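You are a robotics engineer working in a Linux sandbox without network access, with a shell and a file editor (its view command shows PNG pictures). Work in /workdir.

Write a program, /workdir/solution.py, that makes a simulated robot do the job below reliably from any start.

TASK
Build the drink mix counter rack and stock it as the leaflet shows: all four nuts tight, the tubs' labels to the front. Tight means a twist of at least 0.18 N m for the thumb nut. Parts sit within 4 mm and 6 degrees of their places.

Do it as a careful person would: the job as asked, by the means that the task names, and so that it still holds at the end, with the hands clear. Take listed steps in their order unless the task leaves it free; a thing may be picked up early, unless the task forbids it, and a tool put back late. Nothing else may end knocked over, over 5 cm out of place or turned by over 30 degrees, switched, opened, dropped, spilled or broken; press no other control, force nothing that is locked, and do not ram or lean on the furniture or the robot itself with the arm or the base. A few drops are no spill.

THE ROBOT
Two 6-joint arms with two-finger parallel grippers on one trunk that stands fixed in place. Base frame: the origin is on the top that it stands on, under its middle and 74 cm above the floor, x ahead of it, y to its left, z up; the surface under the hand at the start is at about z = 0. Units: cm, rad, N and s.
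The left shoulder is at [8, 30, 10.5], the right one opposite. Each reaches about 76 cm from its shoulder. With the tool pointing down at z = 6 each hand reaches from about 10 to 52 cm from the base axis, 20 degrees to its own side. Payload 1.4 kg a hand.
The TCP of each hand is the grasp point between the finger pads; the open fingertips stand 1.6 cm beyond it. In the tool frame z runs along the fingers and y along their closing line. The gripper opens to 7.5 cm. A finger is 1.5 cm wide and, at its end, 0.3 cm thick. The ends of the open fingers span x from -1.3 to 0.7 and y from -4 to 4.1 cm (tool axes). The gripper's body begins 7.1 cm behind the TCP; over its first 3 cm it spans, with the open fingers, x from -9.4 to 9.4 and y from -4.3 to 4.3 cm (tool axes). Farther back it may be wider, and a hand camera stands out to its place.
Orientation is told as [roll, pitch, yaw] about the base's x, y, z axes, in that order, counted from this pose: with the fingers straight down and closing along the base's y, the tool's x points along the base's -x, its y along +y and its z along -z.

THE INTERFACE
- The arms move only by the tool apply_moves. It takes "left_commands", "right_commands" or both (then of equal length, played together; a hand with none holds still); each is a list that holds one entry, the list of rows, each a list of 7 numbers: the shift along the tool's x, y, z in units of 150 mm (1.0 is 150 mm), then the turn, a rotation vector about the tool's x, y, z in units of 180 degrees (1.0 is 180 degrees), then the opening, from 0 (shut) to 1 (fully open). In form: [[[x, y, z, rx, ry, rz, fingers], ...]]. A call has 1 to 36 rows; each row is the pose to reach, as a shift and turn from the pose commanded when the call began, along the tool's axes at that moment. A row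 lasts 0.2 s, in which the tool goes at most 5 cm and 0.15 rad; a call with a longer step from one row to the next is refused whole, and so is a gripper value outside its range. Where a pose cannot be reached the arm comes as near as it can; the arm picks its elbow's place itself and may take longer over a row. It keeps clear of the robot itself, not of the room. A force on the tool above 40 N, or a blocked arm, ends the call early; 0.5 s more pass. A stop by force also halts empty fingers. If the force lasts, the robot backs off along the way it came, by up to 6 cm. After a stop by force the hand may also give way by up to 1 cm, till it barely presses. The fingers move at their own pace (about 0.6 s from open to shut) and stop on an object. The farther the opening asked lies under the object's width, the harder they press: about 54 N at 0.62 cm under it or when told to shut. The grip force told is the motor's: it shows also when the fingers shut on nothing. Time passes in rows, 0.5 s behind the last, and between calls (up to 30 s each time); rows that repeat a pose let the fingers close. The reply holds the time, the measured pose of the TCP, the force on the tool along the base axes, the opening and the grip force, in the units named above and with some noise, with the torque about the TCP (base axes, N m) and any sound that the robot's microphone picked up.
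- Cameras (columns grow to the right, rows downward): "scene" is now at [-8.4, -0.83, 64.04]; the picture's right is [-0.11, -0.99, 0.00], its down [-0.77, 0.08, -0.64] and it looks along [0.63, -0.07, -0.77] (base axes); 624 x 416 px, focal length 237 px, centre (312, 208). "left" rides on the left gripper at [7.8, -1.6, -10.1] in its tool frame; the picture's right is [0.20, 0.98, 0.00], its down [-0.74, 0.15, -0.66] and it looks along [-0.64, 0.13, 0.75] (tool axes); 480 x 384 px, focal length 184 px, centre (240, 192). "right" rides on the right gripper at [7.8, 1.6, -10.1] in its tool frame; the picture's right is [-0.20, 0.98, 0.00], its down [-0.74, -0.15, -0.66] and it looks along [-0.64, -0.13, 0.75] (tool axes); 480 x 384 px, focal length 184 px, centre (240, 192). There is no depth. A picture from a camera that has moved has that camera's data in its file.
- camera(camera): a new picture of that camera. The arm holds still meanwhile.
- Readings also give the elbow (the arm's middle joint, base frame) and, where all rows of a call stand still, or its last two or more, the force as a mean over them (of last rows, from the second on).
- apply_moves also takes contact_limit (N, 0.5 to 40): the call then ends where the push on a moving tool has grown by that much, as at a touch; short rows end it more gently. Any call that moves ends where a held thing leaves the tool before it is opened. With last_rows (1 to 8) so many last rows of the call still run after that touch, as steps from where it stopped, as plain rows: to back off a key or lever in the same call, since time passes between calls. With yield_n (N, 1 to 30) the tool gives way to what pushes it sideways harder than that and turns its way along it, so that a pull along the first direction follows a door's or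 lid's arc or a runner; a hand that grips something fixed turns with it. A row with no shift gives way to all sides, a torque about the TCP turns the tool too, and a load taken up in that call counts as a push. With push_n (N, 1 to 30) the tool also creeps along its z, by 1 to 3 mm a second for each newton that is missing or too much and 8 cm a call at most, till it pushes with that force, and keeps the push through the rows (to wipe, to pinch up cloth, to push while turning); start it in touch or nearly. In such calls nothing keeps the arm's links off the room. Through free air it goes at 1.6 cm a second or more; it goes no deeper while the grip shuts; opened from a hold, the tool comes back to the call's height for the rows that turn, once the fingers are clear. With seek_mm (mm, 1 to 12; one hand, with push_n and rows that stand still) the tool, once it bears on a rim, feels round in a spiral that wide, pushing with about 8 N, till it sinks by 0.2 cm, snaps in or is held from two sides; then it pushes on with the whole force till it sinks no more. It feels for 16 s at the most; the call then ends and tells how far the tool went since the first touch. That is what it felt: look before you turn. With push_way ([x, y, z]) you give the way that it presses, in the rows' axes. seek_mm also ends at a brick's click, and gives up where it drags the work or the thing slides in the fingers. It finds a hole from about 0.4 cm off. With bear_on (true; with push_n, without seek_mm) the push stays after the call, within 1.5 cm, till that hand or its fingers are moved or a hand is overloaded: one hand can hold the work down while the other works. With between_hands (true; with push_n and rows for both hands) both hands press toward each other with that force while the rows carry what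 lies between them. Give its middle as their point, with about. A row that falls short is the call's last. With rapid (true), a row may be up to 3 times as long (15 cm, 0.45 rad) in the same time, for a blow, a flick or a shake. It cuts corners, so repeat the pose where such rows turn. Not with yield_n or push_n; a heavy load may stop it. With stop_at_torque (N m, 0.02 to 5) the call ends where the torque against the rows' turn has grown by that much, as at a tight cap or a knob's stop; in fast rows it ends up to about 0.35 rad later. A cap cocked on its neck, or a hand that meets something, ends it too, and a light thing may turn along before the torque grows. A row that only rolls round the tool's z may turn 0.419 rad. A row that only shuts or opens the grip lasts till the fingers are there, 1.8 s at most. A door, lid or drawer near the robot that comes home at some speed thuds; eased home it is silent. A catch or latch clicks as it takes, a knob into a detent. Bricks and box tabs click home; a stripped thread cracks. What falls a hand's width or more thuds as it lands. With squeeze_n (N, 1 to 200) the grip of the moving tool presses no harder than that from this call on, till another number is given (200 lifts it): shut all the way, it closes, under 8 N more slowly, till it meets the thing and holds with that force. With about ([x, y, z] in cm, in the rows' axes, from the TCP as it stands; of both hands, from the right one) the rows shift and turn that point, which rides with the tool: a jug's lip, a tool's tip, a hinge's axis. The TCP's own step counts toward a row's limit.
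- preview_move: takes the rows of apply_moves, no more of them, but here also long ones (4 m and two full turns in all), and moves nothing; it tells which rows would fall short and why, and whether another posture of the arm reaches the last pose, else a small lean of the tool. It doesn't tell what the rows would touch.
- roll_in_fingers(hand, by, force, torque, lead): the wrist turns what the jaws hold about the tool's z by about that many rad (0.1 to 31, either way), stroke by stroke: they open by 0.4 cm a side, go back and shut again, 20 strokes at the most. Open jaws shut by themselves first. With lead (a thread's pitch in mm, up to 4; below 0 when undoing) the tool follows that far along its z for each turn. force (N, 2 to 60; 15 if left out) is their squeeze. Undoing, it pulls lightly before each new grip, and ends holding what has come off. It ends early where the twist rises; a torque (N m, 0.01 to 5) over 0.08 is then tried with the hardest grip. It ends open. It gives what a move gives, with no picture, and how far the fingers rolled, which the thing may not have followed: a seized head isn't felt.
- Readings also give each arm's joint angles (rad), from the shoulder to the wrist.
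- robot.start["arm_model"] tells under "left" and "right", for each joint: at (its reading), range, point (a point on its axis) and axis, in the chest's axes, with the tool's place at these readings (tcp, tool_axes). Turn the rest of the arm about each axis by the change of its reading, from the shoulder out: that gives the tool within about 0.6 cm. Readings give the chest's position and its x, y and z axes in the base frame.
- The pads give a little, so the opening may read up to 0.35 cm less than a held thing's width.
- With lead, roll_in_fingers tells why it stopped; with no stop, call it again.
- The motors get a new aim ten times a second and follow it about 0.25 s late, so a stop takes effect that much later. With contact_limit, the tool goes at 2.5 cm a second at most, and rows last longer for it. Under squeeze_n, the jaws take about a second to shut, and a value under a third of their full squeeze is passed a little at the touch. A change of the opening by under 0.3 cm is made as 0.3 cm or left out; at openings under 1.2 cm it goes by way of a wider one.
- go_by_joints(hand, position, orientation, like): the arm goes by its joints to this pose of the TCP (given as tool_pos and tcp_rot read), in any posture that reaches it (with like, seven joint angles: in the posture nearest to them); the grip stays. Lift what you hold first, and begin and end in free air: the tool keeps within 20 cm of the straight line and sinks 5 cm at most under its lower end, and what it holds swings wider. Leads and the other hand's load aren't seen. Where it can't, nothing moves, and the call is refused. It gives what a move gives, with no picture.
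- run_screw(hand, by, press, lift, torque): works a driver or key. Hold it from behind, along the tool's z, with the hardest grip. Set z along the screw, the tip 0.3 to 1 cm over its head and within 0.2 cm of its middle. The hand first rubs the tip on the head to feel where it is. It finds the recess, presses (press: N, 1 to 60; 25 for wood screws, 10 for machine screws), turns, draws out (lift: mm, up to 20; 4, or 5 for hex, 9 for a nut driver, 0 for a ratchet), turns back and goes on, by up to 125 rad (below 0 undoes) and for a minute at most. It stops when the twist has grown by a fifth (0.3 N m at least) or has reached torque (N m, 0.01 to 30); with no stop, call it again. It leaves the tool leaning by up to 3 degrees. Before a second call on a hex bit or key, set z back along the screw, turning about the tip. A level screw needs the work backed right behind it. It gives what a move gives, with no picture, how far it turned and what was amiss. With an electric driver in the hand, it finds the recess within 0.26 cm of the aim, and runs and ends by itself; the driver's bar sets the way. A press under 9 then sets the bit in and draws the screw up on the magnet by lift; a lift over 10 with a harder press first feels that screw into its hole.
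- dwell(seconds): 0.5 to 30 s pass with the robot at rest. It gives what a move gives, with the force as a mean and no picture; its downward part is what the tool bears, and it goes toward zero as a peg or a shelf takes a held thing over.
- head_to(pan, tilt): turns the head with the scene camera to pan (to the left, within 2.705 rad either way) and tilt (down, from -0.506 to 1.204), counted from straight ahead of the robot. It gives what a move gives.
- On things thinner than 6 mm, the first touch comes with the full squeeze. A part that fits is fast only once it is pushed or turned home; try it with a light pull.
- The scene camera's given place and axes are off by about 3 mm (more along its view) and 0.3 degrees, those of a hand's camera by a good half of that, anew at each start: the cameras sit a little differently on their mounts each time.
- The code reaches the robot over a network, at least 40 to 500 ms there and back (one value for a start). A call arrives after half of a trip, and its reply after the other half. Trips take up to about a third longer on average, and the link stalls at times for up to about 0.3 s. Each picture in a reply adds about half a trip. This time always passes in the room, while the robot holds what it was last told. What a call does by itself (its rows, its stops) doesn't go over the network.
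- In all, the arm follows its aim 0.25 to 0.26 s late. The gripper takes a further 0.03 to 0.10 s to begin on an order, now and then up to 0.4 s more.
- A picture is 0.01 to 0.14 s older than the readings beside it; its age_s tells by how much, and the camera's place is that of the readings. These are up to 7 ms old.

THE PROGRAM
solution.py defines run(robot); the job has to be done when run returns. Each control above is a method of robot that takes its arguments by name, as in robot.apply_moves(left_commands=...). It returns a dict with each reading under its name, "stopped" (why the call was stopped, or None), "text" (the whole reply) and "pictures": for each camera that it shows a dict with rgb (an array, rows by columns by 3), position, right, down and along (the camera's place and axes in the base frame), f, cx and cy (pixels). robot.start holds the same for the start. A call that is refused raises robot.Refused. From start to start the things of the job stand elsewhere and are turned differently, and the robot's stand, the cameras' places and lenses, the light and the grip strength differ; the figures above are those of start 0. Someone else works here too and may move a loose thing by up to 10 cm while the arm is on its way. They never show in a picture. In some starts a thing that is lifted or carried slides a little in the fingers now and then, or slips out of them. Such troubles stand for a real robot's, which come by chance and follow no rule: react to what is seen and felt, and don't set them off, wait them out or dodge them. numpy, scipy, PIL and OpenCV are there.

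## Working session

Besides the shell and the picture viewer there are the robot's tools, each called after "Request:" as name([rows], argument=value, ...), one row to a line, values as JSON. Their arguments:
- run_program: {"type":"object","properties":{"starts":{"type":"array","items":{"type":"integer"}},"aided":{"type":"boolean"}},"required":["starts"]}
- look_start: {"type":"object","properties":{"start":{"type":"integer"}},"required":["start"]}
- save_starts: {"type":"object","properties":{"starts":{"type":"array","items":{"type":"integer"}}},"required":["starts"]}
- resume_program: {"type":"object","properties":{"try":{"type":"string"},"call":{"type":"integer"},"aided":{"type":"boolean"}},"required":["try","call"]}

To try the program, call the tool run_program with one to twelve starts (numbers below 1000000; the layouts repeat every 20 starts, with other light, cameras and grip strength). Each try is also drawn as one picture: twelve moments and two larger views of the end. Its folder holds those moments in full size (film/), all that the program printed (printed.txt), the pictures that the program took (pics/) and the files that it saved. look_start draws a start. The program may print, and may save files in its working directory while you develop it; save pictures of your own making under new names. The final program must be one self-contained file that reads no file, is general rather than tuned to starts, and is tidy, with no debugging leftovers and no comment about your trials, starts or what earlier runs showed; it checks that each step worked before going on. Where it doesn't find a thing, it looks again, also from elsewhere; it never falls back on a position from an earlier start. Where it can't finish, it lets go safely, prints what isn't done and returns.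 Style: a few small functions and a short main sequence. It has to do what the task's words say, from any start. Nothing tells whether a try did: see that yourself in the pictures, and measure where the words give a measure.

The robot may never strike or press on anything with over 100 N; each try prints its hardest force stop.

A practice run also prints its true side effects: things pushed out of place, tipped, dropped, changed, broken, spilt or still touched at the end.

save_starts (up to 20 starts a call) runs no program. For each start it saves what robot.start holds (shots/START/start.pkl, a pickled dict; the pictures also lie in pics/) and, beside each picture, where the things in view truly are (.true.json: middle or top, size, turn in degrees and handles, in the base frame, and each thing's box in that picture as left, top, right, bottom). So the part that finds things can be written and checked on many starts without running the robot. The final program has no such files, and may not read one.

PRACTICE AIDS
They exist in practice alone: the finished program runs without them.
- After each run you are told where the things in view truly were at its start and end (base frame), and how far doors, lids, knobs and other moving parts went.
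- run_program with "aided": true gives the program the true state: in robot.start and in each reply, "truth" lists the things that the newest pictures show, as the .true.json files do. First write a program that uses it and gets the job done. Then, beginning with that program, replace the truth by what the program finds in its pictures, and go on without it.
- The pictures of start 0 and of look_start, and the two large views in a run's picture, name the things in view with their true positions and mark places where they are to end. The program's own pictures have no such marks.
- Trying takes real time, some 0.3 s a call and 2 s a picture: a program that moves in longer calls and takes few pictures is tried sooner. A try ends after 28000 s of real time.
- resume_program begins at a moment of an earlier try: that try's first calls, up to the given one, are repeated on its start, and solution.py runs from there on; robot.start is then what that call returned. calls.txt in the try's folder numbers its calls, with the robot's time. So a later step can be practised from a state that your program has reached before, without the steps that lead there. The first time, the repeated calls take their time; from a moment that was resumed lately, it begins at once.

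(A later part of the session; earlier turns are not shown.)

```bash
cd /workdir; for r in 1021 1026 1029; do echo == $r; grep "STEP stock\|STEP check\|floor\|holding TRUE\|opened TRUE\|backed TRUE\| end \|TROUBLE stock.*sit\|check " runs/044_start$r/dev.txt | awk '/STEP stock/{p=1} p' | grep -v "TRUE \[ *-\?[0-9][0-9]\.\|TRUE \[[^]]* -1[12]\.\|TRUE \[[^]]* -[45]\.[0-9]* *\]\|opened" | tr -s ' ' | cut -c1-110 | sed 's/^\[\([0-9]*\) [0-9]*s\]/\1/'; done
```

```text
== 1021
485 STEP stock upper 0
551 floor [-0.07 0.05 0.01 0.02 0.31 0.07]
551 holding TRUE [0.1 0. 0. ] yaw -92.0 tilt 0 hand yaw 12 pitch 50
553 backed TRUE [0.1 0. 0. ] yaw -92.0 tilt 0
555 end [-0.09 0.02 0.04 0.02 0.21 -0.4 ] True 0
555 STEP stock upper 1
631 floor [-0.33 0.11 0.03 -0.14 0.5 0.06]
634 floor [-0.29 0.09 0.07 0.1 0.75 1.26]
637 floor [-0.26 0.04 0.19 -0.07 0.5 0.26]
640 floor [-0.24 0.29 0.02 1.75 0.13 -0.78]
643 floor [-0.35 -0.01 0.01 0.12 0.36 -1.02]
643 holding TRUE [-0.11 0.25 0. ] yaw -90.0 tilt 0 hand yaw 76 pitch 30
645 backed TRUE [-0.11 0.25 0. ] yaw -90.0 tilt 0
647 end [-0.01 -0.17 0.11 -0.73 -1.95 -0.71] True 1
647 STEP stock upper -1
790 floor [0.07 0.05 0.04 0.02 0.03 0.27]
790 holding TRUE [ 0.11 -0.15 0. ] yaw -91.0 tilt 0 hand yaw 58 pitch 41
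792 backed TRUE [ 0.11 -0.15 0. ] yaw -91.0 tilt 0
794 end [ 0.11 -0.13 0.09 -1.31 0.27 4.29] True 0
794 STEP stock lower 0
825 floor [ 0.02 0.08 0.32 0.05 -0.65 0.21]
828 floor [-0.15 0.07 0.2 -0.04 -0.1 -0.23]
831 floor [ 0.05 0.11 0.2 -0.04 -0.52 0.08]
834 floor [ 0.02 0.13 0.21 -0.05 -0.49 0.24]
837 floor [ 0.02 0.13 0.21 -0.08 -0.5 0.27]
837 holding TRUE [0.1 0.1 0.3] yaw -92.0 tilt 1 hand yaw -93 pitch 19
839 backed TRUE [0.1 0.2 0. ] yaw -92.0 tilt 0
841 end [-0.11 0.1 -0. 0.01 0.04 0.33] True 1
841 STEP stock lower 1
870 floor [ 0.04 -0.03 -0.01 -0.36 -0.1 1.07]
870 holding TRUE [-0.11 -0.15 0.2 ] yaw -94.0 tilt 1 hand yaw 14 pitch 19
872 backed TRUE [-0.21 -0.25 0. ] yaw -94.0 tilt 0
874 end [ 0.15 -0.41 0. -2.3 0.72 1.26] True 1
878 end [ 0.11 -0.34 0.01 -1.81 1.05 1.22] True 1
878 TROUBLE stock the orange tub does not sit right 
901 floor [ 0.28 -0.23 -0.05 -0.2 -0.32 -1.45]
904 floor [ 0.06 -0.1 0.02 -0.08 -0.1 -0.35]
904 holding TRUE [-0.21 -0.15 0.1 ] yaw -97.0 tilt 1 hand yaw 106 pitch 2
906 backed TRUE [-0.31 -0.25 0. ] yaw -97.0 tilt 0
908 end [ 0.21 -0.12 -0.01 -0.02 -0.02 -0.33] True 1
908 STEP stock lower -1
941 floor [ 0.07 -0.05 -0.1 -0.35 0.04 0.74]
941 holding TRUE [ 0.01 -0.15 0. ] yaw -91.0 tilt 1 hand yaw 149 pitch 1
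943 backed TRUE [ 0.01 -0.15 0. ] yaw -91.0 tilt 0
945 end [ 0.13 0.06 -0.02 -0.17 -0.04 0.74] True 1
945 STEP check_rack
954 check sign True [-0.22 0.15 -0.15 0.3 -0.08 -0.09]
954 check lemon tub True [ 0.21 -0.05 0.08 1.78 1.76 -0.18]
954 check orange tub True [-0.15 0.14 -0. -0.06 -0.44 -1.67]
954 check lemon tub True [-0.14 0.1 0.04 1.41 1.99 -1.58]
954 check orange tub True [ 0.15 -0.16 -0.02 -0.01 0.5 -0.33]
954 check lemon tub True [-0.27 -0.04 0.03 0.29 -0.91 -0.77]
954 check orange tub True [ 0.13 0.06 -0.01 -0.29 0.08 0.73]
== 1026
403 STEP stock upper 0
538 floor [-0.11 0.05 0.37 -0.24 -0.18 -0.21]
541 floor [-0.14 0.07 0.38 -0.14 -0.03 0.13]
544 floor [-0.03 0.11 0.28 0.06 -0.34 -0.29]
547 floor [-0.08 -0.07 0.21 -0.29 0.04 0.22]
550 floor [-0.04 0.05 0.16 -0.07 -0.14 -0.03]
550 holding TRUE [-0.1 -0.1 0.1] yaw -88.0 tilt 2 hand yaw 83 pitch 71
552 backed TRUE [ 0. -0.1 0. ] yaw -88.0 tilt 0
554 end [ 0.1 0.29 -0.04 0.92 -0.36 0.06] True 0
558 end [0.07 0.32 0.01 1.25 0.04 0.6 ] True 0
558 TROUBLE stock the lemon tub does not sit right 
583 floor [-0.03 -0.08 0.1 -0.23 0.33 -0.45]
583 holding TRUE [-0.1 0. 0.1] yaw -88.0 tilt 1 hand yaw 14 pitch 41
585 backed TRUE [0.1 0. 0. ] yaw -88.0 tilt 0
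587 end [-0.1 0. 0.02 -0.14 0.22 -0.59] True 0
587 STEP stock upper 1
657 floor [ 0.04 -0.1 0.03 0.03 -0.26 0.84]
657 holding TRUE [-0.11 -0.15 0. ] yaw -89.0 tilt 1 hand yaw 77 pitch 39
659 backed TRUE [-0.01 -0.15 0. ] yaw -89.0 tilt 0
661 end [0.15 0.03 0. 0.17 0.13 0.08] True 0
661 STEP stock upper -1
736 floor [ 0.15 0.18 0. 0.06 0.04 -0.19]
739 floor [ 0.19 0.2 -0.04 0.19 0.07 0.8 ]
742 floor [ 0.01 0.18 -0.03 0.1 0.19 -0.37]
745 floor [ 0.04 0.12 0.02 0.14 0.03 -0.42]
745 holding TRUE [-0.09 0.05 0.1 ] yaw -93.0 tilt 0 hand yaw -93 pitch 10
747 backed TRUE [ 0.01 -0.05 0. ] yaw -94.0 tilt 0
749 end [-0.02 0.04 -0. -0.12 0.1 -0.17] True 1
749 STEP stock lower 0
781 floor [-0.07 0.22 0.15 0.05 -0.19 -0.69]
784 floor [-0.13 0.06 -0.1 -0. 0.55 -0.41]
784 holding TRUE [0.1 0. 0. ] yaw -90.0 tilt 0 hand yaw -119 pitch 10
786 backed TRUE [0. 0. 0.] yaw -90.0 tilt 0
788 end [-0.2 0.08 -0.01 0.15 -0.1 -0.13] True 1
788 STEP stock lower 1
819 floor [ 0.06 0.01 0.04 -0.16 -0.08 -0.11]
819 holding TRUE [ 0.19 -0.35 0.2 ] yaw -90.0 tilt 2 hand yaw 88 pitch 9
821 backed TRUE [ 0.19 -0.55 0. ] yaw -90.0 tilt 0
823 end [ 0.31 -0.03 -0.03 -1.78 0.52 -8.01] True 0
827 end [ 0.25 0.01 -0.05 -1.35 1.11 -5.3 ] True 0
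827 TROUBLE stock the orange tub does not sit right 
855 floor [-0.03 0.08 -0.05 -0.3 -0.08 -0.1 ]
855 holding TRUE [ 0.19 -0.15 0.1 ] yaw -83.0 tilt 2 hand yaw -122 pitch 9
857 backed TRUE [ 0.19 -0.15 0. ] yaw -83.0 tilt 0
859 end [ 0.16 0.22 -0.22 1.06 -0.48 -0.19] True 0
859 STEP stock lower -1
890 floor [ 0.16 0.38 0.22 0.34 -0.47 0.18]
893 floor [ 0.02 0.25 0.11 0.03 0.17 -0.18]
896 floor [ 0.17 0.35 0.34 0.67 -0.09 -0.17]
899 floor [ 0.33 0.07 0.28 0.12 -0.51 -0.67]
902 floor [ 0.2 0.18 0.31 0.53 -0.4 -0.29]
902 holding TRUE [ 0.21 -0.15 0.4 ] yaw -92.0 tilt 1 hand yaw -76 pitch 42
904 backed TRUE [ 0.21 -0.15 0. ] yaw -92.0 tilt 0
906 end [ 0.08 0.11 0.01 -0.13 0.02 -0.12] True 0
906 STEP check_rack
937 check sign False [ 0.11 0.48 0.43 -1.43 3.51 0.2 ]
937 check lemon tub True [ 0.04 0.13 0.02 -0.3 -0.07 1.42]
937 check orange tub True [-0.16 0.04 -0.01 0.55 0.2 -2.15]
937 check lemon tub True [-0.07 0.02 0.06 0.31 0.45 0.54]
937 check orange tub True [ 0.08 0.09 -0.01 -0.15 0.18 -0.12]
939 check lemon tub True [0.1 0.01 0.02 0.65 1.58 5.57]
939 check orange tub True [-0.09 0.22 -0.03 0.49 1.04 5.22]
999 end [ 0.23 0.13 -0.12 1.21 0.09 0.04] True 180
1008 check sign True [ 0.1 0.14 -0.11 0.9 0.06 0.02]
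1008 check lemon tub True [ 0.09 0.01 0.1 1.03 -1.1 0.32]
1008 check orange tub True [-0.14 0.03 -0.01 0.46 0.27 -2.15]
1008 check lemon tub True [-0.02 0.01 0.09 1.55 -0.32 0.95]
1008 check orange tub True [ 0.06 0.1 -0.01 -0.14 0.32 -0.12]
1010 check lemon tub True [ 0.25 -0.29 0.11 -0.45 0.62 3.84]
1010 check orange tub True [-0.03 0.17 -0.03 0.39 0.88 5.25]
== 1029
359 STEP stock upper 0
389 floor [ 0.06 -0.1 -0.02 -0.04 -0.35 0.06]
389 holding TRUE [-0.1 -0.1 0. ] yaw -90.0 tilt 0 hand yaw -45 pitch 40
391 backed TRUE [-0.1 -0.1 0. ] yaw -90.0 tilt 0
393 end [-0. -0.14 -0. 0.23 0.13 -0.17] True 1
393 STEP stock upper 1
422 floor [ 0.07 0.03 0.23 0.19 -0.15 -0.83]
425 floor [ 0.06 -0.05 0.32 0.06 -0.47 0.1 ]
428 floor [ 0.04 0.11 0.27 0.31 -0.4 -0.59]
431 floor [ 0.14 -0.03 0.08 -0.13 -0.14 0.09]
434 floor [-0.04 -0.04 0.2 0.06 -0.45 -0.92]
434 holding TRUE [0. 0.05 0.2 ] yaw -92.0 tilt 1 hand yaw -91 pitch 50
436 backed TRUE [0.1 0.05 0. ] yaw -92.0 tilt 0
438 end [-0.19 0.08 0.01 -0.17 -0.2 -1.18] True 2
438 STEP stock upper -1
558 floor [ 0.23 -0.18 0.04 -0.09 -0.36 -0.86]
561 floor [-0.05 -0.16 0.09 -0.19 0.04 -0.22]
564 floor [-0.08 -0.12 0.11 -0.3 -0.05 -0.14]
567 floor [-0.04 0.12 0.04 0.24 0.13 -0.36]
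567 holding TRUE [ 0.4 -0.05 0. ] yaw -91.0 tilt 1 hand yaw 27 pitch 31
569 backed TRUE [ 0.5 -0.05 0. ] yaw -91.0 tilt 0
571 end [ 0.03 0.38 0.01 -0.07 -0.01 -0.56] True 0
575 end [ 0.03 0.38 0.01 -0.1 -0.03 -0.56] True 0
575 TROUBLE stock the lemon tub does not sit right 
600 floor [ 0.07 0.1 0.17 0.26 -0.06 0.37]
600 holding TRUE [ 0.1 -0.15 0.2 ] yaw -91.0 tilt 1 hand yaw -61 pitch 40
602 backed TRUE [ 0.1 -0.05 0. ] yaw -91.0 tilt 0
604 end [-0.01 -0.07 0.02 -0.17 -0.02 -0.17] True 0
604 STEP stock lower 0
634 floor [-0.03 -0.06 0.03 -0.63 -0.21 0.05]
634 holding TRUE [0.2 0.1 0.2] yaw -91.0 tilt 2 hand yaw -136 pitch 10
636 backed TRUE [0.3 0. 0. ] yaw -91.0 tilt 0
638 end [ 0.11 0.29 -0.08 1.02 -1.26 -0.06] True 0
643 end [ 0.01 0.32 -0.02 0.95 -0.58 -1.25] True 1
643 TROUBLE stock the orange tub does not sit right 
673 floor [ 0.01 -0.06 0.04 0.29 -0.27 0.59]
673 holding TRUE [0. 0. 0.1] yaw -88.0 tilt 1 hand yaw -136 pitch 2
675 backed TRUE [-0.1 -0.1 0. ] yaw -88.0 tilt 0
677 end [ 0.1 -0.08 0.01 0.14 0.13 -0.83] True 1
677 STEP stock lower 1
706 floor [-0.08 -0.14 -0.02 -0.13 0.06 1.06]
709 floor [-0.11 0.06 -0.04 0.33 0.09 0.69]
709 holding TRUE [ 0.1 -0.05 0. ] yaw -90.0 tilt 0 hand yaw 57 pitch 40
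711 backed TRUE [ 0.1 -0.05 0. ] yaw -90.0 tilt 0
713 end [ 0.08 0.13 -0. 0.07 0.01 0.73] True 0
713 STEP stock lower -1
744 floor [ 0.21 0. 0.46 0.24 -0.14 0.12]
747 floor [ 0.21 0. 0.42 0.34 -0.13 0.15]
750 floor [ 0.17 0.01 0.38 0.33 -0.21 0.14]
753 floor [ 0.07 -0.04 -0. 0. 0.65 -0.18]
753 holding TRUE [-0. -0.05 0. ] yaw -93.0 tilt 1 hand yaw -93 pitch 50
755 backed TRUE [-0. 0.05 0. ] yaw -93.0 tilt 0
757 end [ 0.02 -0.1 -0. -0.09 0.01 -0.46] True 0
757 STEP check_rack
766 check sign True [-0.15 0.12 -0.15 0.57 0.03 0.07]
766 check lemon tub True [-0.17 0.08 0.01 -0.08 -0.14 -4.18]
766 check orange tub True [ 0.13 -0.2 -0. -0.06 0.45 -0.83]
766 check lemon tub True [ 0.11 -0.21 0. 0.04 0. 1.82]
766 check orange tub True [ 0.05 -0.12 -0. -0.11 0.19 -0.45]
766 check lemon tub True [-0.12 0.1 0.13 1.7 1.03 -1.52]
766 check orange tub True [ 0.06 0.12 -0.01 -0.04 0.35 0.74]
```

```bash
cd /workdir; grep "^\[8\(0[5-9]\|[1-5][0-9]\) " runs/044_start1026/dev.txt | grep " o[0-9]\|floor\|end \|close_in" | tr -s ' ' | cut -c1-170
```

```text
[805 1747s] o270 right d0.04,0.21 fit 482/510 tub:33:0.82 tub[ 1.04 0.54 -0.07] y-1 t0.6/2 base[1.05 0.42 0.05] y-1 t0.2/0
[809 1764s] o271 left d0.05,0.15 fit 259/408 shelf:103:0.30 tub:34:0.71 tub[ 0.96 0.55 -0.08] y-0 t0.6/2 base[1.05 0.42 0.04] y-1 t0.2/0
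[810 1764s] o272 right d0.03,0.07 fit 408/424 tub:33:0.91 tub[ 0.95 0.55 -0.1 ] y-0 t0.9/2 base[1.05 0.42 0.04] y-1 t0.2/0
[815 1770s] o273 left d0.01,0.04 fit 234/372 shelf:96:0.30 tub:18:0.89 tub[ 1.03 0.57 -0.06] y-1 t0.4/2 base[1.05 0.42 0.04] y-1 t0.2/0
[816 1770s] o274 right d0.02,0.04 fit 392/392 tub:33:0.94 tub[ 1.04 0.58 -0.04] y-1 t0.2/2 base[1.05 0.42 0.04] y-1 t0.2/0
[818 1773s] o275 left d0.01,0.03 fit 231/379 shelf:96:0.26 tub:17:0.82 tub[ 0.95 0.53 -0.02] y-1 t0.1/2 base[1.05 0.42 0.05] y-1 t0.2/0
[819 1773s] o276 right d0.01,0.04 fit 368/387 tub:32:0.78 tub[ 0.95 0.55 -0.04] y-1 t0.2/2 base[1.05 0.42 0.05] y-1 t0.2/0
[819 1773s] floor [ 0.06 0.01 0.04 -0.16 -0.08 -0.11]
[822 1778s] o277 left d0.00,0.00 fit 26/398 shelf:70:0.81 shelf:91:0.27 frame:83:0.40 tub:26:0.92 tub[ 1.53 0.04 -0.31] y-2 t6.3/0 base[1.05 0.42 0.05] y-1 t0.2/0
[823 1778s] o278 right d0.01,0.05 fit 550/573 tub:38:0.95 tub[0.99 0.46 0.05] y-9 t1.9/0 base[1.05 0.42 0.05] y-1 t0.2/0
[823 1778s] end [ 0.31 -0.03 -0.03 -1.78 0.52 -8.01] True 0
[827 1799s] o279 right d0.04,0.15 fit 964/1004 tub:38:0.89 tub[1. 0.49 0.03] y-6 t1.7/0 base[1.05 0.43 0.05] y-1 t0.2/0
[827 1799s] end [ 0.25 0.01 -0.05 -1.35 1.11 -5.3 ] True 0
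[828 1808s] close_in left orange tub@[18.83 -1.14 5.03]
[832 1822s] o280 left d0.06,0.18 fit 338/363 tub:39:0.79 tub[1. 0.51 0.02] y-6 t1.8/0 base[1.05 0.43 0.05] y-1 t0.2/0
[834 1824s] o281 left d0.04,0.15 fit 257/257 tub:37:0.78 tub[1. 0.51 0.01] y-9 t1.7/0 base[1.05 0.42 0.05] y-1 t0.2/0
[841 1834s] o282 left d0.02,0.06 fit 250/272 tub:32:0.81 tub[ 1.03 0.31 -0.05] y-9 t1.8/0 base[1.05 0.42 0.05] y-1 t0.2/0
[843 1837s] o283 left d0.02,0.09 fit 342/342 tub:33:0.76 tub[ 0.96 0.23 -0.03] y-8 t0.1/2 base[1.05 0.42 0.05] y-1 t0.2/0
[847 1852s] o284 right d0.09,0.33 fit 950/950 tub:37:0.81 tub[1.06 0.45 0.13] y-8 t1.7/2 base[1.05 0.42 0.04] y-1 t0.2/0
[848 1852s] o285 left d0.05,0.09 fit 301/301 tub:29:0.76 tub[ 0.99 0.23 -0.12] y-8 t1.9/2 base[1.05 0.42 0.04] y-1 t0.2/0
[851 1857s] o286 right d0.01,0.04 fit 934/934 tub:30:0.87 tub[0.86 0.34 0.17] y-7 t1.3/1 base[1.05 0.42 0.04] y-1 t0.2/0
[852 1857s] o287 left d0.01,0.05 fit 212/232 tub:23:0.70 tub[1.02 0.44 0.07] y-7 t1.9/1 base[1.05 0.42 0.04] y-1 t0.2/0
[854 1860s] o288 right d0.01,0.02 fit 925/925 tub:24:0.71 tub[1.03 0.47 0.01] y-7 t0.2/2 base[1.05 0.42 0.04] y-1 t0.2/0
[855 1860s] o289 left d0.01,0.06 fit 209/228 tub:24:0.62 tub[ 1.03 0.44 -0.03] y-8 t0.3/2 base[1.05 0.42 0.04] y-1 t0.2/0
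[855 1860s] floor [-0.03 0.08 -0.05 -0.3 -0.08 -0.1 ]
[858 1866s] o290 right d0.01,0.01 fit 994/1009 tub:39:0.85 tub[0.87 0.45 0.07] y-8 t0.1/0 base[1.05 0.42 0.04] y-1 t0.2/0
[859 1866s] o291 left d0.03,0.02 fit 363/363 tub:37:0.95 tub[ 1.1 0.27 -0.15] y-8 t1.2/0 base[1.05 0.43 0.04] y-1 t0.2/0
[859 1866s] end [ 0.16 0.22 -0.22 1.06 -0.48 -0.19] True 0
```

```bash
cd /workdir; cat src/b_belief.py
```

```text
# ---------------------------------------------------------------- what is known, and how well

class Belief:
    """The filter's covariance. Each member keeps its own mean, and has `slots`, `mean` and `nudge`."""

    def __init__(self):
        self.cov = np.zeros((0, 0))
        self.members = []

    def join(self, member, sigma):
        first = len(self.cov)
        self.cov = np.pad(self.cov, (0, len(sigma)))
        self.members.append(member)
        slots = np.arange(first, len(self.cov))
        self.loosen(slots, sigma)
        return slots

    def loosen(self, slots, sigma, keep=1.0):
        self.cov[slots] *= np.reshape(keep, (-1, 1))
        self.cov[:, slots] *= keep
        self.cov[slots, slots] += np.square(sigma)

    def means(self):
        return [member.mean for member in self.members]

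    def set_means(self, means, change=None):
        for member, mean in zip(self.members, means):
            member.mean = mean
            if change is not None:
                member.nudge(change[member.slots])

    def measure(self, H, surprise, sigma):
        gain = self.cov @ H.T @ np.linalg.inv(H @ self.cov @ H.T + np.diag(np.square(sigma)))
        self.set_means(self.means(), gain @ surprise)
        self.shrink(gain @ H @ self.cov)

    def shrink(self, amount):
        self.cov -= (amount + amount.T) / 2


class Thing:
    """A part, whose pose is kept in its parent's frame: the table's (None), a hand's or another part's."""

    def __init__(self, belief, kind, local, play, parent=None, flavour=None):
        self.belief, self.kind, self.flavour, self.parent = belief, kind, flavour, parent
        self.shape, self.mean, self.play = SHAPES[kind], local, play
        self.slots = belief.join(self, play)
        self.placed, self.missing, self.confirmed = False, True, False
        self.clues, self.seat, self.ruled_out = 0.0, None, []

    def __str__(self):
        return f"{self.flavour} {self.kind}" if self.flavour else self.kind

    @property
    def lost(self):
        return self.missing or isinstance(self.parent, Thing) and self.parent.lost

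    def nudge(self, change):
        if change.any():
            self.mean = self.mean @ from_twist(change)

    def pose(self):
        return self.parent.pose() @ self.mean if self.parent else self.mean

    def place(self):
        return self.pose()[:3, 3]

    def jacobian(self):
        J = self.parent.jacobian() if self.parent else np.zeros((6, len(self.belief.cov)))
        J[:, self.slots] += adjoint(self.pose())
        return J

    def relative_jacobian(self, other):
        """How this part's twist against another member, in its own axes, hangs on the filter's state."""
        return adjoint(inv(self.pose())) @ (self.jacobian() - (other.jacobian() if other else 0))

    def doubt(self):
        """How unsure its place in its parent is, in cm."""
        variances = np.diag(self.belief.cov)[self.slots]
        return np.sqrt(variances[:3].sum() + variances[3:].sum() * self.shape.radius ** 2 * (not self.shape.round))

    def rides_on(self, other):
        return self is other or isinstance(self.parent, Thing) and self.parent.rides_on(other) or self.parent is other

    def attach(self, parent):
        change = np.eye(len(self.belief.cov))
        change[self.slots] = self.relative_jacobian(parent)
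        self.belief.cov = change @ self.belief.cov @ change.T
        self.mean = inv(parent.pose()) @ self.pose() if parent else self.pose()
        self.parent = parent

    def clasp(self, arm, grasp, play):
        """The fingers have shut on it, which centres it between them and squares its flat faces."""
        self.attach(arm)
        self.play = play
        self.loosen(play)
        H = np.zeros((6, len(self.belief.cov)))
        H[:, self.slots] = adjoint(inv(grasp))
        rows = [1] if self.shape.round else [1, 3, 5]
        self.belief.measure(H[rows], -to_twist(self.mean @ grasp)[rows], spread(0.05, 0.5)[rows])

    def loosen(self, sigma):
        """It may have moved: about its own origin, or if it is held, about the fingers' pads with z upright."""
        root = np.diag(sigma)
        if isinstance(self.parent, Arm):
            up = self.parent.pose()[2]
            root = adjoint(inv(self.mean) @ turn(y=np.arctan2(up[0], up[2]))) @ root
        self.belief.cov[np.ix_(self.slots, self.slots)] += root @ root.T

    def put(self, parent, local, sigma):
        """Forgets where it was."""
        self.parent, self.mean = parent, local
        self.belief.loosen(self.slots, sigma, keep=0.0)

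    def pin(self, local, sigma):
        """Tells the filter where it must lie; a sigma may be huge where nothing is known."""
        H = np.zeros((6, len(self.belief.cov)))
        H[:, self.slots] = np.eye(6)
        self.belief.measure(H, to_twist(inv(self.mean) @ local), sigma)

    def rest_on(self, floor):
        """Tells the filter that its lowest edge lies on a floor of that height; a frame may lean on something."""
        points = carry(self.pose(), self.shape.middles)
        lowest = points[points[:, 2].argmin()]
        H = np.r_[0, 0, 1, lowest[1], -lowest[0], 0] @ self.jacobian()
        self.belief.measure(H[None], [floor - lowest[2]], [0.1 if self.shape.round else 1.0])


class Head:
    """The scene camera, a little off its given pose."""
    side = "scene"

    def __init__(self, belief):
        self.belief, self.mean, self.given = belief, np.zeros(6), np.eye(4)
        self.slots = belief.join(self, spread((0.3, 0.3, 0.5), 0.3))

    def nudge(self, change):
        self.mean = self.mean + change

    def view(self, picture):
        self.given = given_pose(picture)
        return View(picture, self)

    def camera_pose(self):
        return self.given @ from_twist(self.mean)

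    def camera_jacobian(self):
        J = np.zeros((6, len(self.belief.cov)))
        J[:, self.slots] = adjoint(self.camera_pose())
        return J


# ---------------------------------------------------------------- pictures

FITS = 0.55


def given_pose(picture):
    axes = Rotation.from_matrix(np.array([picture["right"], picture["down"], picture["along"]]).T)
    return pose(axes.as_matrix(), picture["position"])


class Lens:
    def __init__(self, picture):
        self.focal = picture["f"]
        self.centre = np.array([picture["cx"], picture["cy"]]) - 0.5
        self.height, self.width = picture["rgb"].shape[:2]

    def project(self, points):
        return points[..., :2] / np.maximum(points[..., 2:], 0.5) * self.focal + self.centre

    def rays(self, pixels):
        pixels = np.atleast_2d(pixels)
        return np.c_[(pixels - self.centre) / self.focal, np.ones(len(pixels))]

    def index(self, pixels):
        whole = np.rint(pixels).astype(int)
        return np.clip(whole[..., 1], 0, self.height - 1), np.clip(whole[..., 0], 0, self.width - 1)

    def open_part(self, hulls=()):
        """A mask of the picture without its border and without the hulls (points in the camera's frame)."""
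        mask = np.zeros((self.height, self.width), np.uint8)
        for hull in hulls:
            cv2.fillConvexPoly(mask, cv2.convexHull(np.rint(self.project(hull)).astype(np.int32)), 1)
        mask = cv2.dilate(mask, np.ones((7, 7)))
        mask[:3] = mask[-3:] = mask[:, :3] = mask[:, -3:] = 1
        return mask == 0


class View(Lens):
    """A picture, ready for looking up edges."""
    BINS = 12

    def __init__(self, picture, owner, hulls=()):
        super().__init__(picture)
        self.owner, self.free, self.rgb = owner, self.open_part(hulls), picture["rgb"]
        self.smooth = cv2.GaussianBlur(self.rgb.astype(np.float32), (0, 0), 0.6)
        gain = 19 / (cv2.GaussianBlur(self.smooth.mean(2), (0, 0), 4)[..., None] + 50)
        self.slope_x, self.slope_y = cv2.Sobel(self.smooth, -1, 1, 0) * gain, cv2.Sobel(self.smooth, -1, 0, 1) * gain
        self.edge_maps = None

    def edge_distance(self, pixels, tangents):
        """How far each pixel lies from an edge that runs along its tangent."""
        if self.edge_maps is None:
            x, y = self.slope_x, self.slope_y
            xx, xy, yy = (cv2.GaussianBlur((a * b).mean(2), (0, 0), 0.7) for a, b in ((x, x), (x, y), (y, y)))
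            angle, size = np.arctan2(2 * xy, xx - yy) / 2, 10 * np.sqrt(np.hypot(xx - yy, 2 * xy))
            edges = cv2.Canny((size * np.cos(angle)).astype(np.int16), (size * np.sin(angle)).astype(np.int16),
                              30, 60, L2gradient=True) > 0
            alike = [edges & self.free & (abs(np.sin(angle - k * np.pi / self.BINS)) < 0.25) for k in range(self.BINS)]
            self.edge_maps = np.array([cv2.distanceTransform(np.uint8(~e), cv2.DIST_L2, 3) for e in alike])
        bins = np.rint(np.arctan2(tangents[..., 0], -tangents[..., 1]) * self.BINS / np.pi).astype(int) % self.BINS
        return self.edge_maps[(bins, *self.index(pixels))]

    def mismatch(self, pixels, tangents, cap):
        """From 0 to 1: how badly each set of edge pieces (the last axis) fits the picture."""
        cost = np.minimum(self.edge_distance(pixels, tangents) / cap, 1)
        return np.where(self.free[self.index(pixels)], cost, 0.65).mean(-1)

    def nearest_edges(self, pixels, tangents, reach):
        """For each edge piece: its normal, the way along that to an edge of the picture, and a weight."""
        normals = np.c_[-tangents[:, 1], tangents[:, 0]] / norm(tangents, axis=1)[:, None]
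        steps = np.arange(-reach - 0.5, reach + 0.6, 0.5)
        probes = (pixels[:, None, None] + steps[:, None, None] * normals[:, None, None]
                  + np.array([[-0.75], [-0.25], [0.25], [0.75]]) * tangents[:, None, None])
        probes = probes.astype(np.float32).reshape(len(pixels), -1, 2)
        slope = sum(cv2.remap(part, probes, None, cv2.INTER_CUBIC) * normals[:, k, None, None]
                    for k, part in enumerate((self.slope_x, self.slope_y)))
        size = np.sqrt((slope.reshape(len(pixels), -1, 4, 3).mean(2) ** 2).mean(2))
        before, at, after = size[:, :-2], size[:, 1:-1], size[:, 2:]
        merit = (at > before) * (at >= after) * (at > 2.5) * at / (at + 12) * np.exp(-1.5 * (steps[1:-1] / reach) ** 2)
        best = np.arange(len(pixels)), merit.argmax(1)
        found = merit[best] > 0
        bend = np.minimum(before[best] - 2 * at[best] + after[best], -1e-6)
        way = steps[best[1] + 1] + 0.25 * (before[best] - after[best]) / bend
        return normals, way * found, found * at[best] / (at[best] + 8)


def hidden(eye, points, solids, balls):
    """Which points lie behind one of the solids (shape, pose) or balls (x, y, z, radius)."""
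    rays = points - eye
    length = norm(rays, axis=1)
    centres = np.r_[balls[:, :3], np.reshape([carry(T, shape.centre) for shape, T in solids], (-1, 3))] - eye
    radii = np.r_[balls[:, 3], [shape.radius for shape, _ in solids]]
    along = np.clip(rays @ centres.T / length[:, None], 0, length[:, None])
    pierced = (centres ** 2).sum(1) - 2 * along * (rays @ centres.T) / length[:, None] + along ** 2 < radii ** 2
    result = pierced[:, :len(balls)].any(1)
    for (shape, T), near in zip(solids, pierced[:, len(balls):].T):
        near = near & ~result
        if near.any():
            result[near] = shape.hides(carry(inv(T), eye), carry(inv(T), points[near]))
    return result


class Sighting:
    """The edge pieces of one part that a view should show."""

    def __init__(self, view, thing, solids, balls):
        self.view, self.thing = view, thing
        T, eye = thing.pose(), view.owner.camera_pose()[:3, 3]
        self.middles, self.halves = thing.shape.edges(carry(inv(T), eye))
        self.update()
        shown = view.free[view.index(self.pixels)] & (self.points[:, 2] > 3) & (norm(self.tangents, axis=1) > 0.4)
        if shown.any():
            shown[shown] = ~hidden(eye, carry(T, self.middles[shown]), solids, balls)
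        self.middles, self.halves, self.count = self.middles[shown], self.halves[shown], shown.sum()
        self.update()
        self.quality, self.fits = 0.0, False

    def update(self):
        """Projects the pieces, and finds how their pixels go with a twist of the part."""
        M = inv(self.view.owner.camera_pose()) @ self.thing.pose()
        self.points = carry(M, self.middles)
        self.pixels = self.view.project(self.points)
        self.tangents = self.view.project(carry(M, self.middles + self.halves)) - self.pixels
        depth = np.maximum(self.points[:, 2], 0.5)[:, None, None]
        by_shift = (M[:2, :3] - self.points[:, :2, None] / depth * M[2, :3]) * self.view.focal / depth
        self.flow = np.concatenate([by_shift, np.cross(self.middles[:, None], by_shift)], axis=2)

    def by_state(self):
        return adjoint(inv(self.thing.pose())) @ (self.thing.jacobian() - self.view.owner.camera_jacobian())

    def plain(self):
        """Whether enough of the part shows, and near enough, to tell where it has gone."""
        return self.count > 0.3 * len(self.thing.shape.middles) and norm(self.points, axis=1).mean() < 45

    def evidence(self):
        """How much strong edge of the picture the part explains, for its size: about 1 if it is right."""
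        self.update()
        _, way, weight = self.view.nearest_edges(self.pixels, self.tangents, 1.5)
        lengths = norm(self.tangents, axis=1) * norm(self.points, axis=1) / self.view.focal
        return (weight * np.exp(-4 * way ** 2) - 0.25) @ lengths / self.thing.shape.radius

    def slop(self):
        """The error that all pieces share, however many there are."""
        cm = 0.005 + 0.25 * norm(self.points, axis=1).mean() / self.view.focal
        return spread(cm, cm / self.thing.shape.radius / DEG)

    def doubt(self):
        """The expected error of the projection, in pixels."""
        H = self.by_state()
        return np.sqrt(np.einsum("nij,jk,nik->n", self.flow, H @ self.thing.belief.cov @ H.T, self.flow).mean())


def anneal(cost, samples, sigma, cap, rounds=7, crowd=1500):
    """Narrows the samples down to the one of least cost(samples, cap); cap is in pixels and shrinks."""
    for k in range(rounds):
        best = samples[np.argsort(cost(samples, max(2.5, cap * 0.72 ** k)))[:crowd // 40]]
        noise = RANDOM.normal(size=(crowd, len(sigma))) * sigma * 0.35 * 0.66 ** k
        samples = np.r_[best, best[RANDOM.integers(len(best), size=crowd)] + noise]
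    return best[0]


def coarse_fit(belief, sightings):
    """The likely change of state that lays the sightings best on the picture's edges."""
    view, H = sightings[0].view, np.vstack([s.by_state() for s in sightings])
    values, vectors = np.linalg.eigh(H @ belief.cov @ H.T)
    useful = values > 1e-10
    root = vectors[:, useful] * np.sqrt(values[useful])
    flow = np.concatenate([s.flow @ root[6 * k:6 * k + 6] for k, s in enumerate(sightings)])
    some = RANDOM.permutation(len(flow))[:160]
    pixels, tangents = (np.concatenate([getattr(s, name) for s in sightings])[some] for name in ("pixels", "tangents"))
    left, sizes, right = np.linalg.svd(flow[some].reshape(-1, root.shape[1]), full_matrices=False)
    modes = (left * sizes)[:, :7].T

    def cost(z, cap):
        return view.mismatch(pixels + (z @ modes).reshape(len(z), -1, 2), tangents, cap) + 0.003 * (z ** 2).sum(1)

    sigma = np.ones(len(modes))
    z = anneal(cost, RANDOM.normal(size=(5000, len(modes))) * 1.3, sigma, min(14, 2 + sizes[0] / np.sqrt(len(some))))
    return belief.cov @ H.T @ (vectors[:, useful] / np.sqrt(values[useful])) @ right[:7].T @ z


def fit(belief, sight, things, needed=FITS):
    """Updates the filter by the edges of these things, if they show where they may be. `sight` makes a Sighting."""
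    before, change = belief.means(), np.zeros(len(belief.cov))
    sightings = [s for s in map(sight, things) if s.count >= 10]
    if sightings and np.mean([s.doubt() for s in sightings]) > 1.3:
        change = coarse_fit(belief, sightings)
    for stage, reach in enumerate((3, 3, 2, 2, 1.5, 1.5)):
        belief.set_means(before, change)
        if stage in (0, 3):
            sightings = [s for s in map(sight, things) if s.count >= 10]
        if not sightings:
            break
        for s in sightings:
            s.update()
        H = np.vstack([s.by_state() for s in sightings])
        slop = np.diag(np.concatenate([s.slop() for s in sightings]) ** 2)
        prior, so_far = H @ belief.cov @ H.T + slop, H @ change
        edges = [s.view.nearest_edges(s.pixels, s.tangents, reach) for s in sightings]
        step = np.zeros(len(H))
        for _ in range(4):
            information, pull = np.zeros_like(prior), np.zeros(len(H))
            for k, (s, (normals, way, weight)) in enumerate(zip(sightings, edges)):
                own, J = slice(6 * k, 6 * k + 6), np.einsum("ni,nij->nj", normals, s.flow)
                miss = way - J @ step[own]
                s.quality = np.mean((weight > 0) & (abs(miss) < 0.8))
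                weight = 1.5 * weight / (1 + (miss / (0.3 * reach)) ** 2) * (stage < 3 or s.quality > 0.9 * needed)
                information[own, own], pull[own] = J.T * weight @ J, J.T * weight @ way
            blend = np.linalg.inv(np.eye(len(H)) + information @ prior)
            force = blend @ (pull + information @ so_far)
            step = prior @ force - so_far
        change = belief.cov @ H.T @ force
    if sum(s.count for s in sightings if s.quality >= needed) > 0.4 * sum(s.count for s in sightings):
        belief.set_means(before, change)
        belief.shrink(belief.cov @ H.T @ blend @ information @ H @ belief.cov)
        for s in sightings:
            s.fits = s.quality >= needed
    else:
        belief.set_means(before)
    return {s.thing: s for s in sightings}
```

```bash
cd /workdir; cat tools/mont.py tools/zoom.py | head -30; python3 tools/mont.py view/m.png 2 0.75 runs/044_start1026/o{275,276,278,290}.jpg
```

```text
import sys,cv2,numpy as np
# usage: mont.py out cols scale files...
out,cols,sc=sys.argv[1],int(sys.argv[2]),float(sys.argv[3])
ims=[]
for f in sys.argv[4:]:
    crop=None
    if ':' in f: f,c=f.split(':');crop=[int(v) for v in c.split(',')]
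    im=cv2.imread(f)
    if crop: im=im[crop[1]:crop[3],crop[0]:crop[2]]
    im=cv2.resize(im,None,fx=sc,fy=sc,interpolation=cv2.INTER_CUBIC if sc>1 else cv2.INTER_AREA)
    cv2.putText(im,'/'.join(f.split('/')[-3::2])[-32:],(3,12),0,0.4,(0,255,255),1)
    ims.append(im)
h=max(i.shape[0] for i in ims);w=max(i.shape[1] for i in ims)
rows=(len(ims)+cols-1)//cols
M=np.zeros((rows*h,cols*w,3),np.uint8)
for k,i in enumerate(ims): M[k//cols*h:k//cols*h+i.shape[0],k%cols*w:k%cols*w+i.shape[1]]=i
cv2.imwrite(out,M)
import pickle,cv2,numpy as np,sys
# zoom.py run scale cols gamma idx:x,y,w,h ...
L=pickle.load(open(sys.argv[1]+'/log.pkl','rb'))
sc=float(sys.argv[2]);cols=int(sys.argv[3]);g=float(sys.argv[4])
ims=[]
for a in sys.argv[5:]:
    i,b=a.split(':');x,y,w,h=[int(v) for v in b.split(',')]
    im=L[int(i)]['pic']['rgb'][y:y+h,x:x+w,::-1]
    im=(255*(im/255.)**g).astype(np.uint8)
    im=cv2.resize(im,None,fx=sc,fy=sc,interpolation=cv2.INTER_CUBIC)
    for u in range((x+19)//20*20,x+w,20):
        U=int((u-x)*sc);cv2.line(im,(U,0),(U,6),(0,255,0),1);cv2.putText(im,str(u),(U+2,14),0,0.35,(0,255,0),1)
    for v in range((y+19)//20*20,y+h,20):
```

View /workdir/view/m.png

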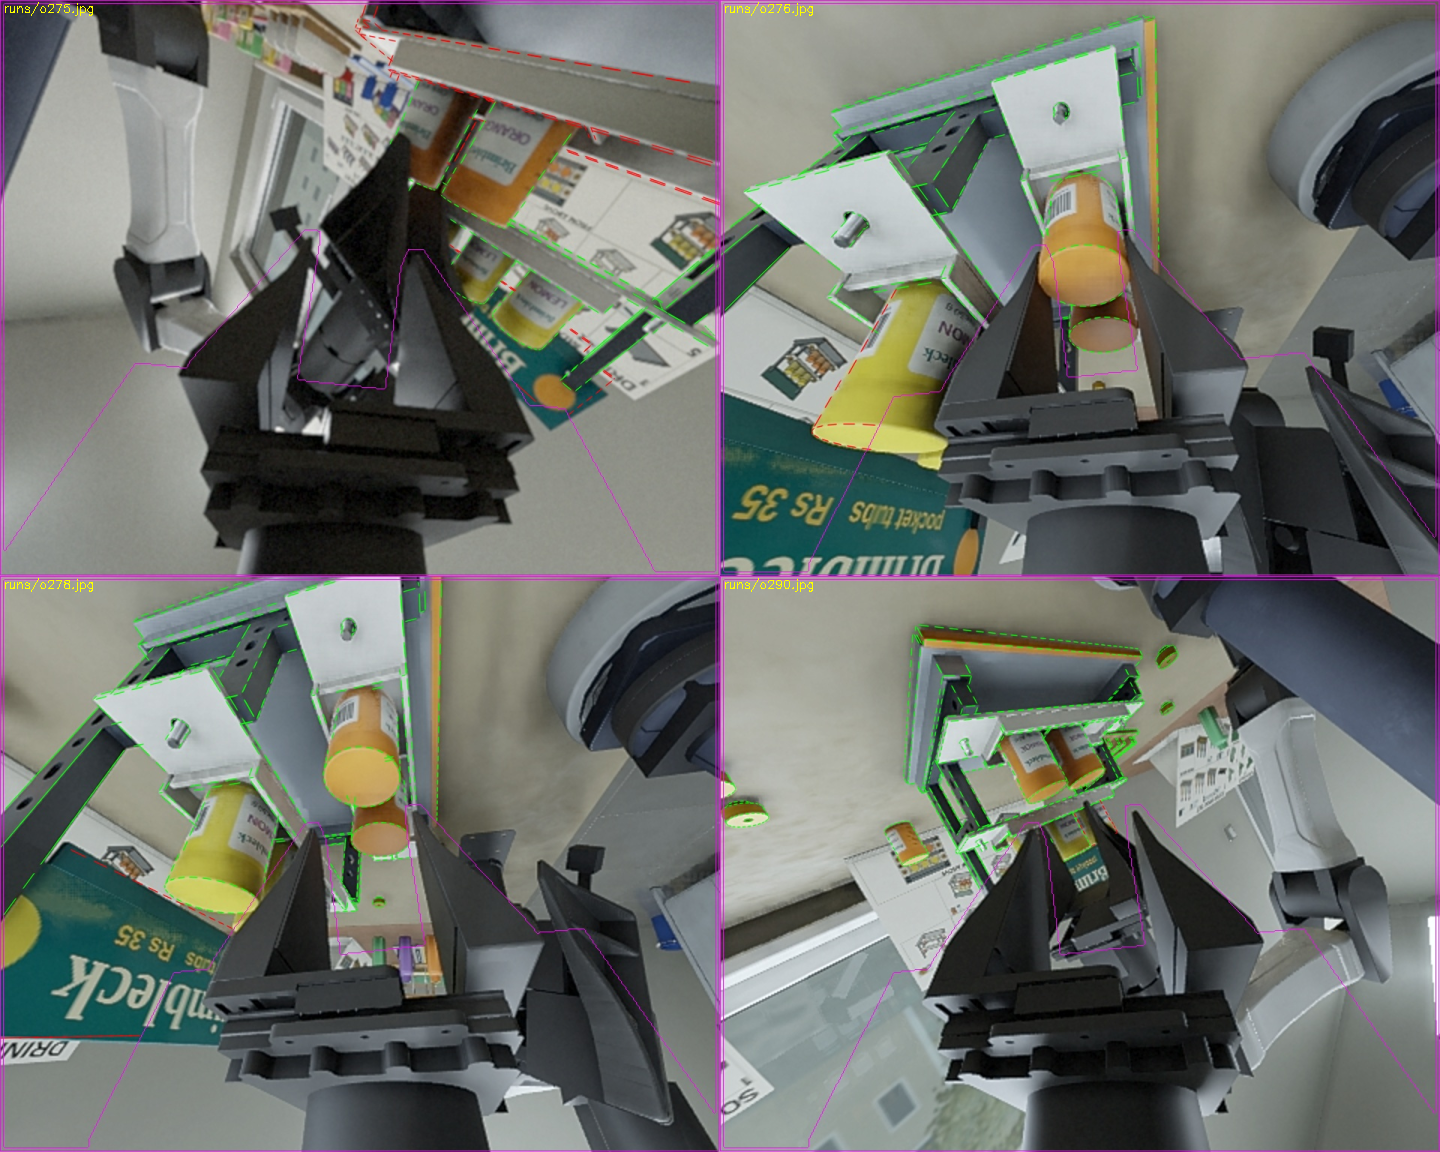

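```bash
cd /workdir; df -h . | tail -1; du -sh runs; grep "^\[\([0-9]\|1[0-4]\|3[6-9]\|4[0-9]\) \|^\[1\(3[89]\|4[0-9]\) " runs/044_start1021/dev.txt | tr -s ' ' | awk '/search /{printf "%s ", $0; next} {print}' | sed 's/\[[0-9]* [0-9]*s\] ->/->/; s/@\[0. 0. 0.\]//' | cut -c1-130 | head -70
```

```text
/dev/vda        252G  7.8G   74G  10% /
5.8G	runs
[0 0s] STEP swing_aside
[4 18s] STEP look_around
[6 19s] o1 scene d0.00,0.00 fit 0/1 
[6 19s] search base -> True
[6 19s] search holder -> True
[6 19s] search shelf -> True
[6 19s] search shelf -> True
[6 19s] search lemon tub -> True
[6 19s] search orange tub -> True
[6 19s] search lemon tub -> True
[6 19s] search orange tub -> True
[6 19s] search lemon tub -> False
[6 19s] search orange tub -> True
[6 19s] search nut -> True
[6 19s] search nut -> True
[6 19s] search nut -> True
[6 19s] search nut -> True
[8 27s] o2 scene d0.30,0.21 fit 1700/1700 
[8 27s] search lemon tub -> False
[10 30s] o3 scene d0.27,0.12 fit 1751/1831 
[10 30s] search lemon tub -> False
[11 30s] calibrate left
[14 41s] o4 left d1.12,4.56 fit 1339/1339 
[36 110s] o14 right d0.15,0.42 fit 212/222 
[38 115s] o15 right d0.27,0.32 fit 704/779 holder:75:0.41 
[40 123s] o16 right d0.12,0.08 fit 475/475 
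[42 130s] o17 right d0.16,0.14 fit 754/852 holder:66:0.38 
[42 130s] sweep
[42 130s] search_near
[46 148s] o18 left d0.03,0.18 fit 1097/1097 
[46 148s] search lemon tub -> False
[46 148s] search_near
[48 154s] o19 left d0.11,0.45 fit 334/334 
[48 154s] search lemon tub -> False
[48 154s] search_near
[138 435s] o54 right d0.01,0.09 fit 222/222 
[138 435s] search lemon tub -> False
[138 435s] TROUBLE look_around not all parts are to be found 
[138 435s] recover
[141 442s] o55 scene d0.02,0.01 fit 1834/1834 
[141 442s] search lemon tub -> False
[143 445s] o56 scene d0.02,0.01 fit 1407/1588 shelf:181:0.48 
[143 445s] search lemon tub -> True
[144 445s] calibrate left
[147 456s] o57 left d0.01,0.05 fit 1047/1047 
[149 463s] o58 left d0.03,0.07 fit 714/714 
```

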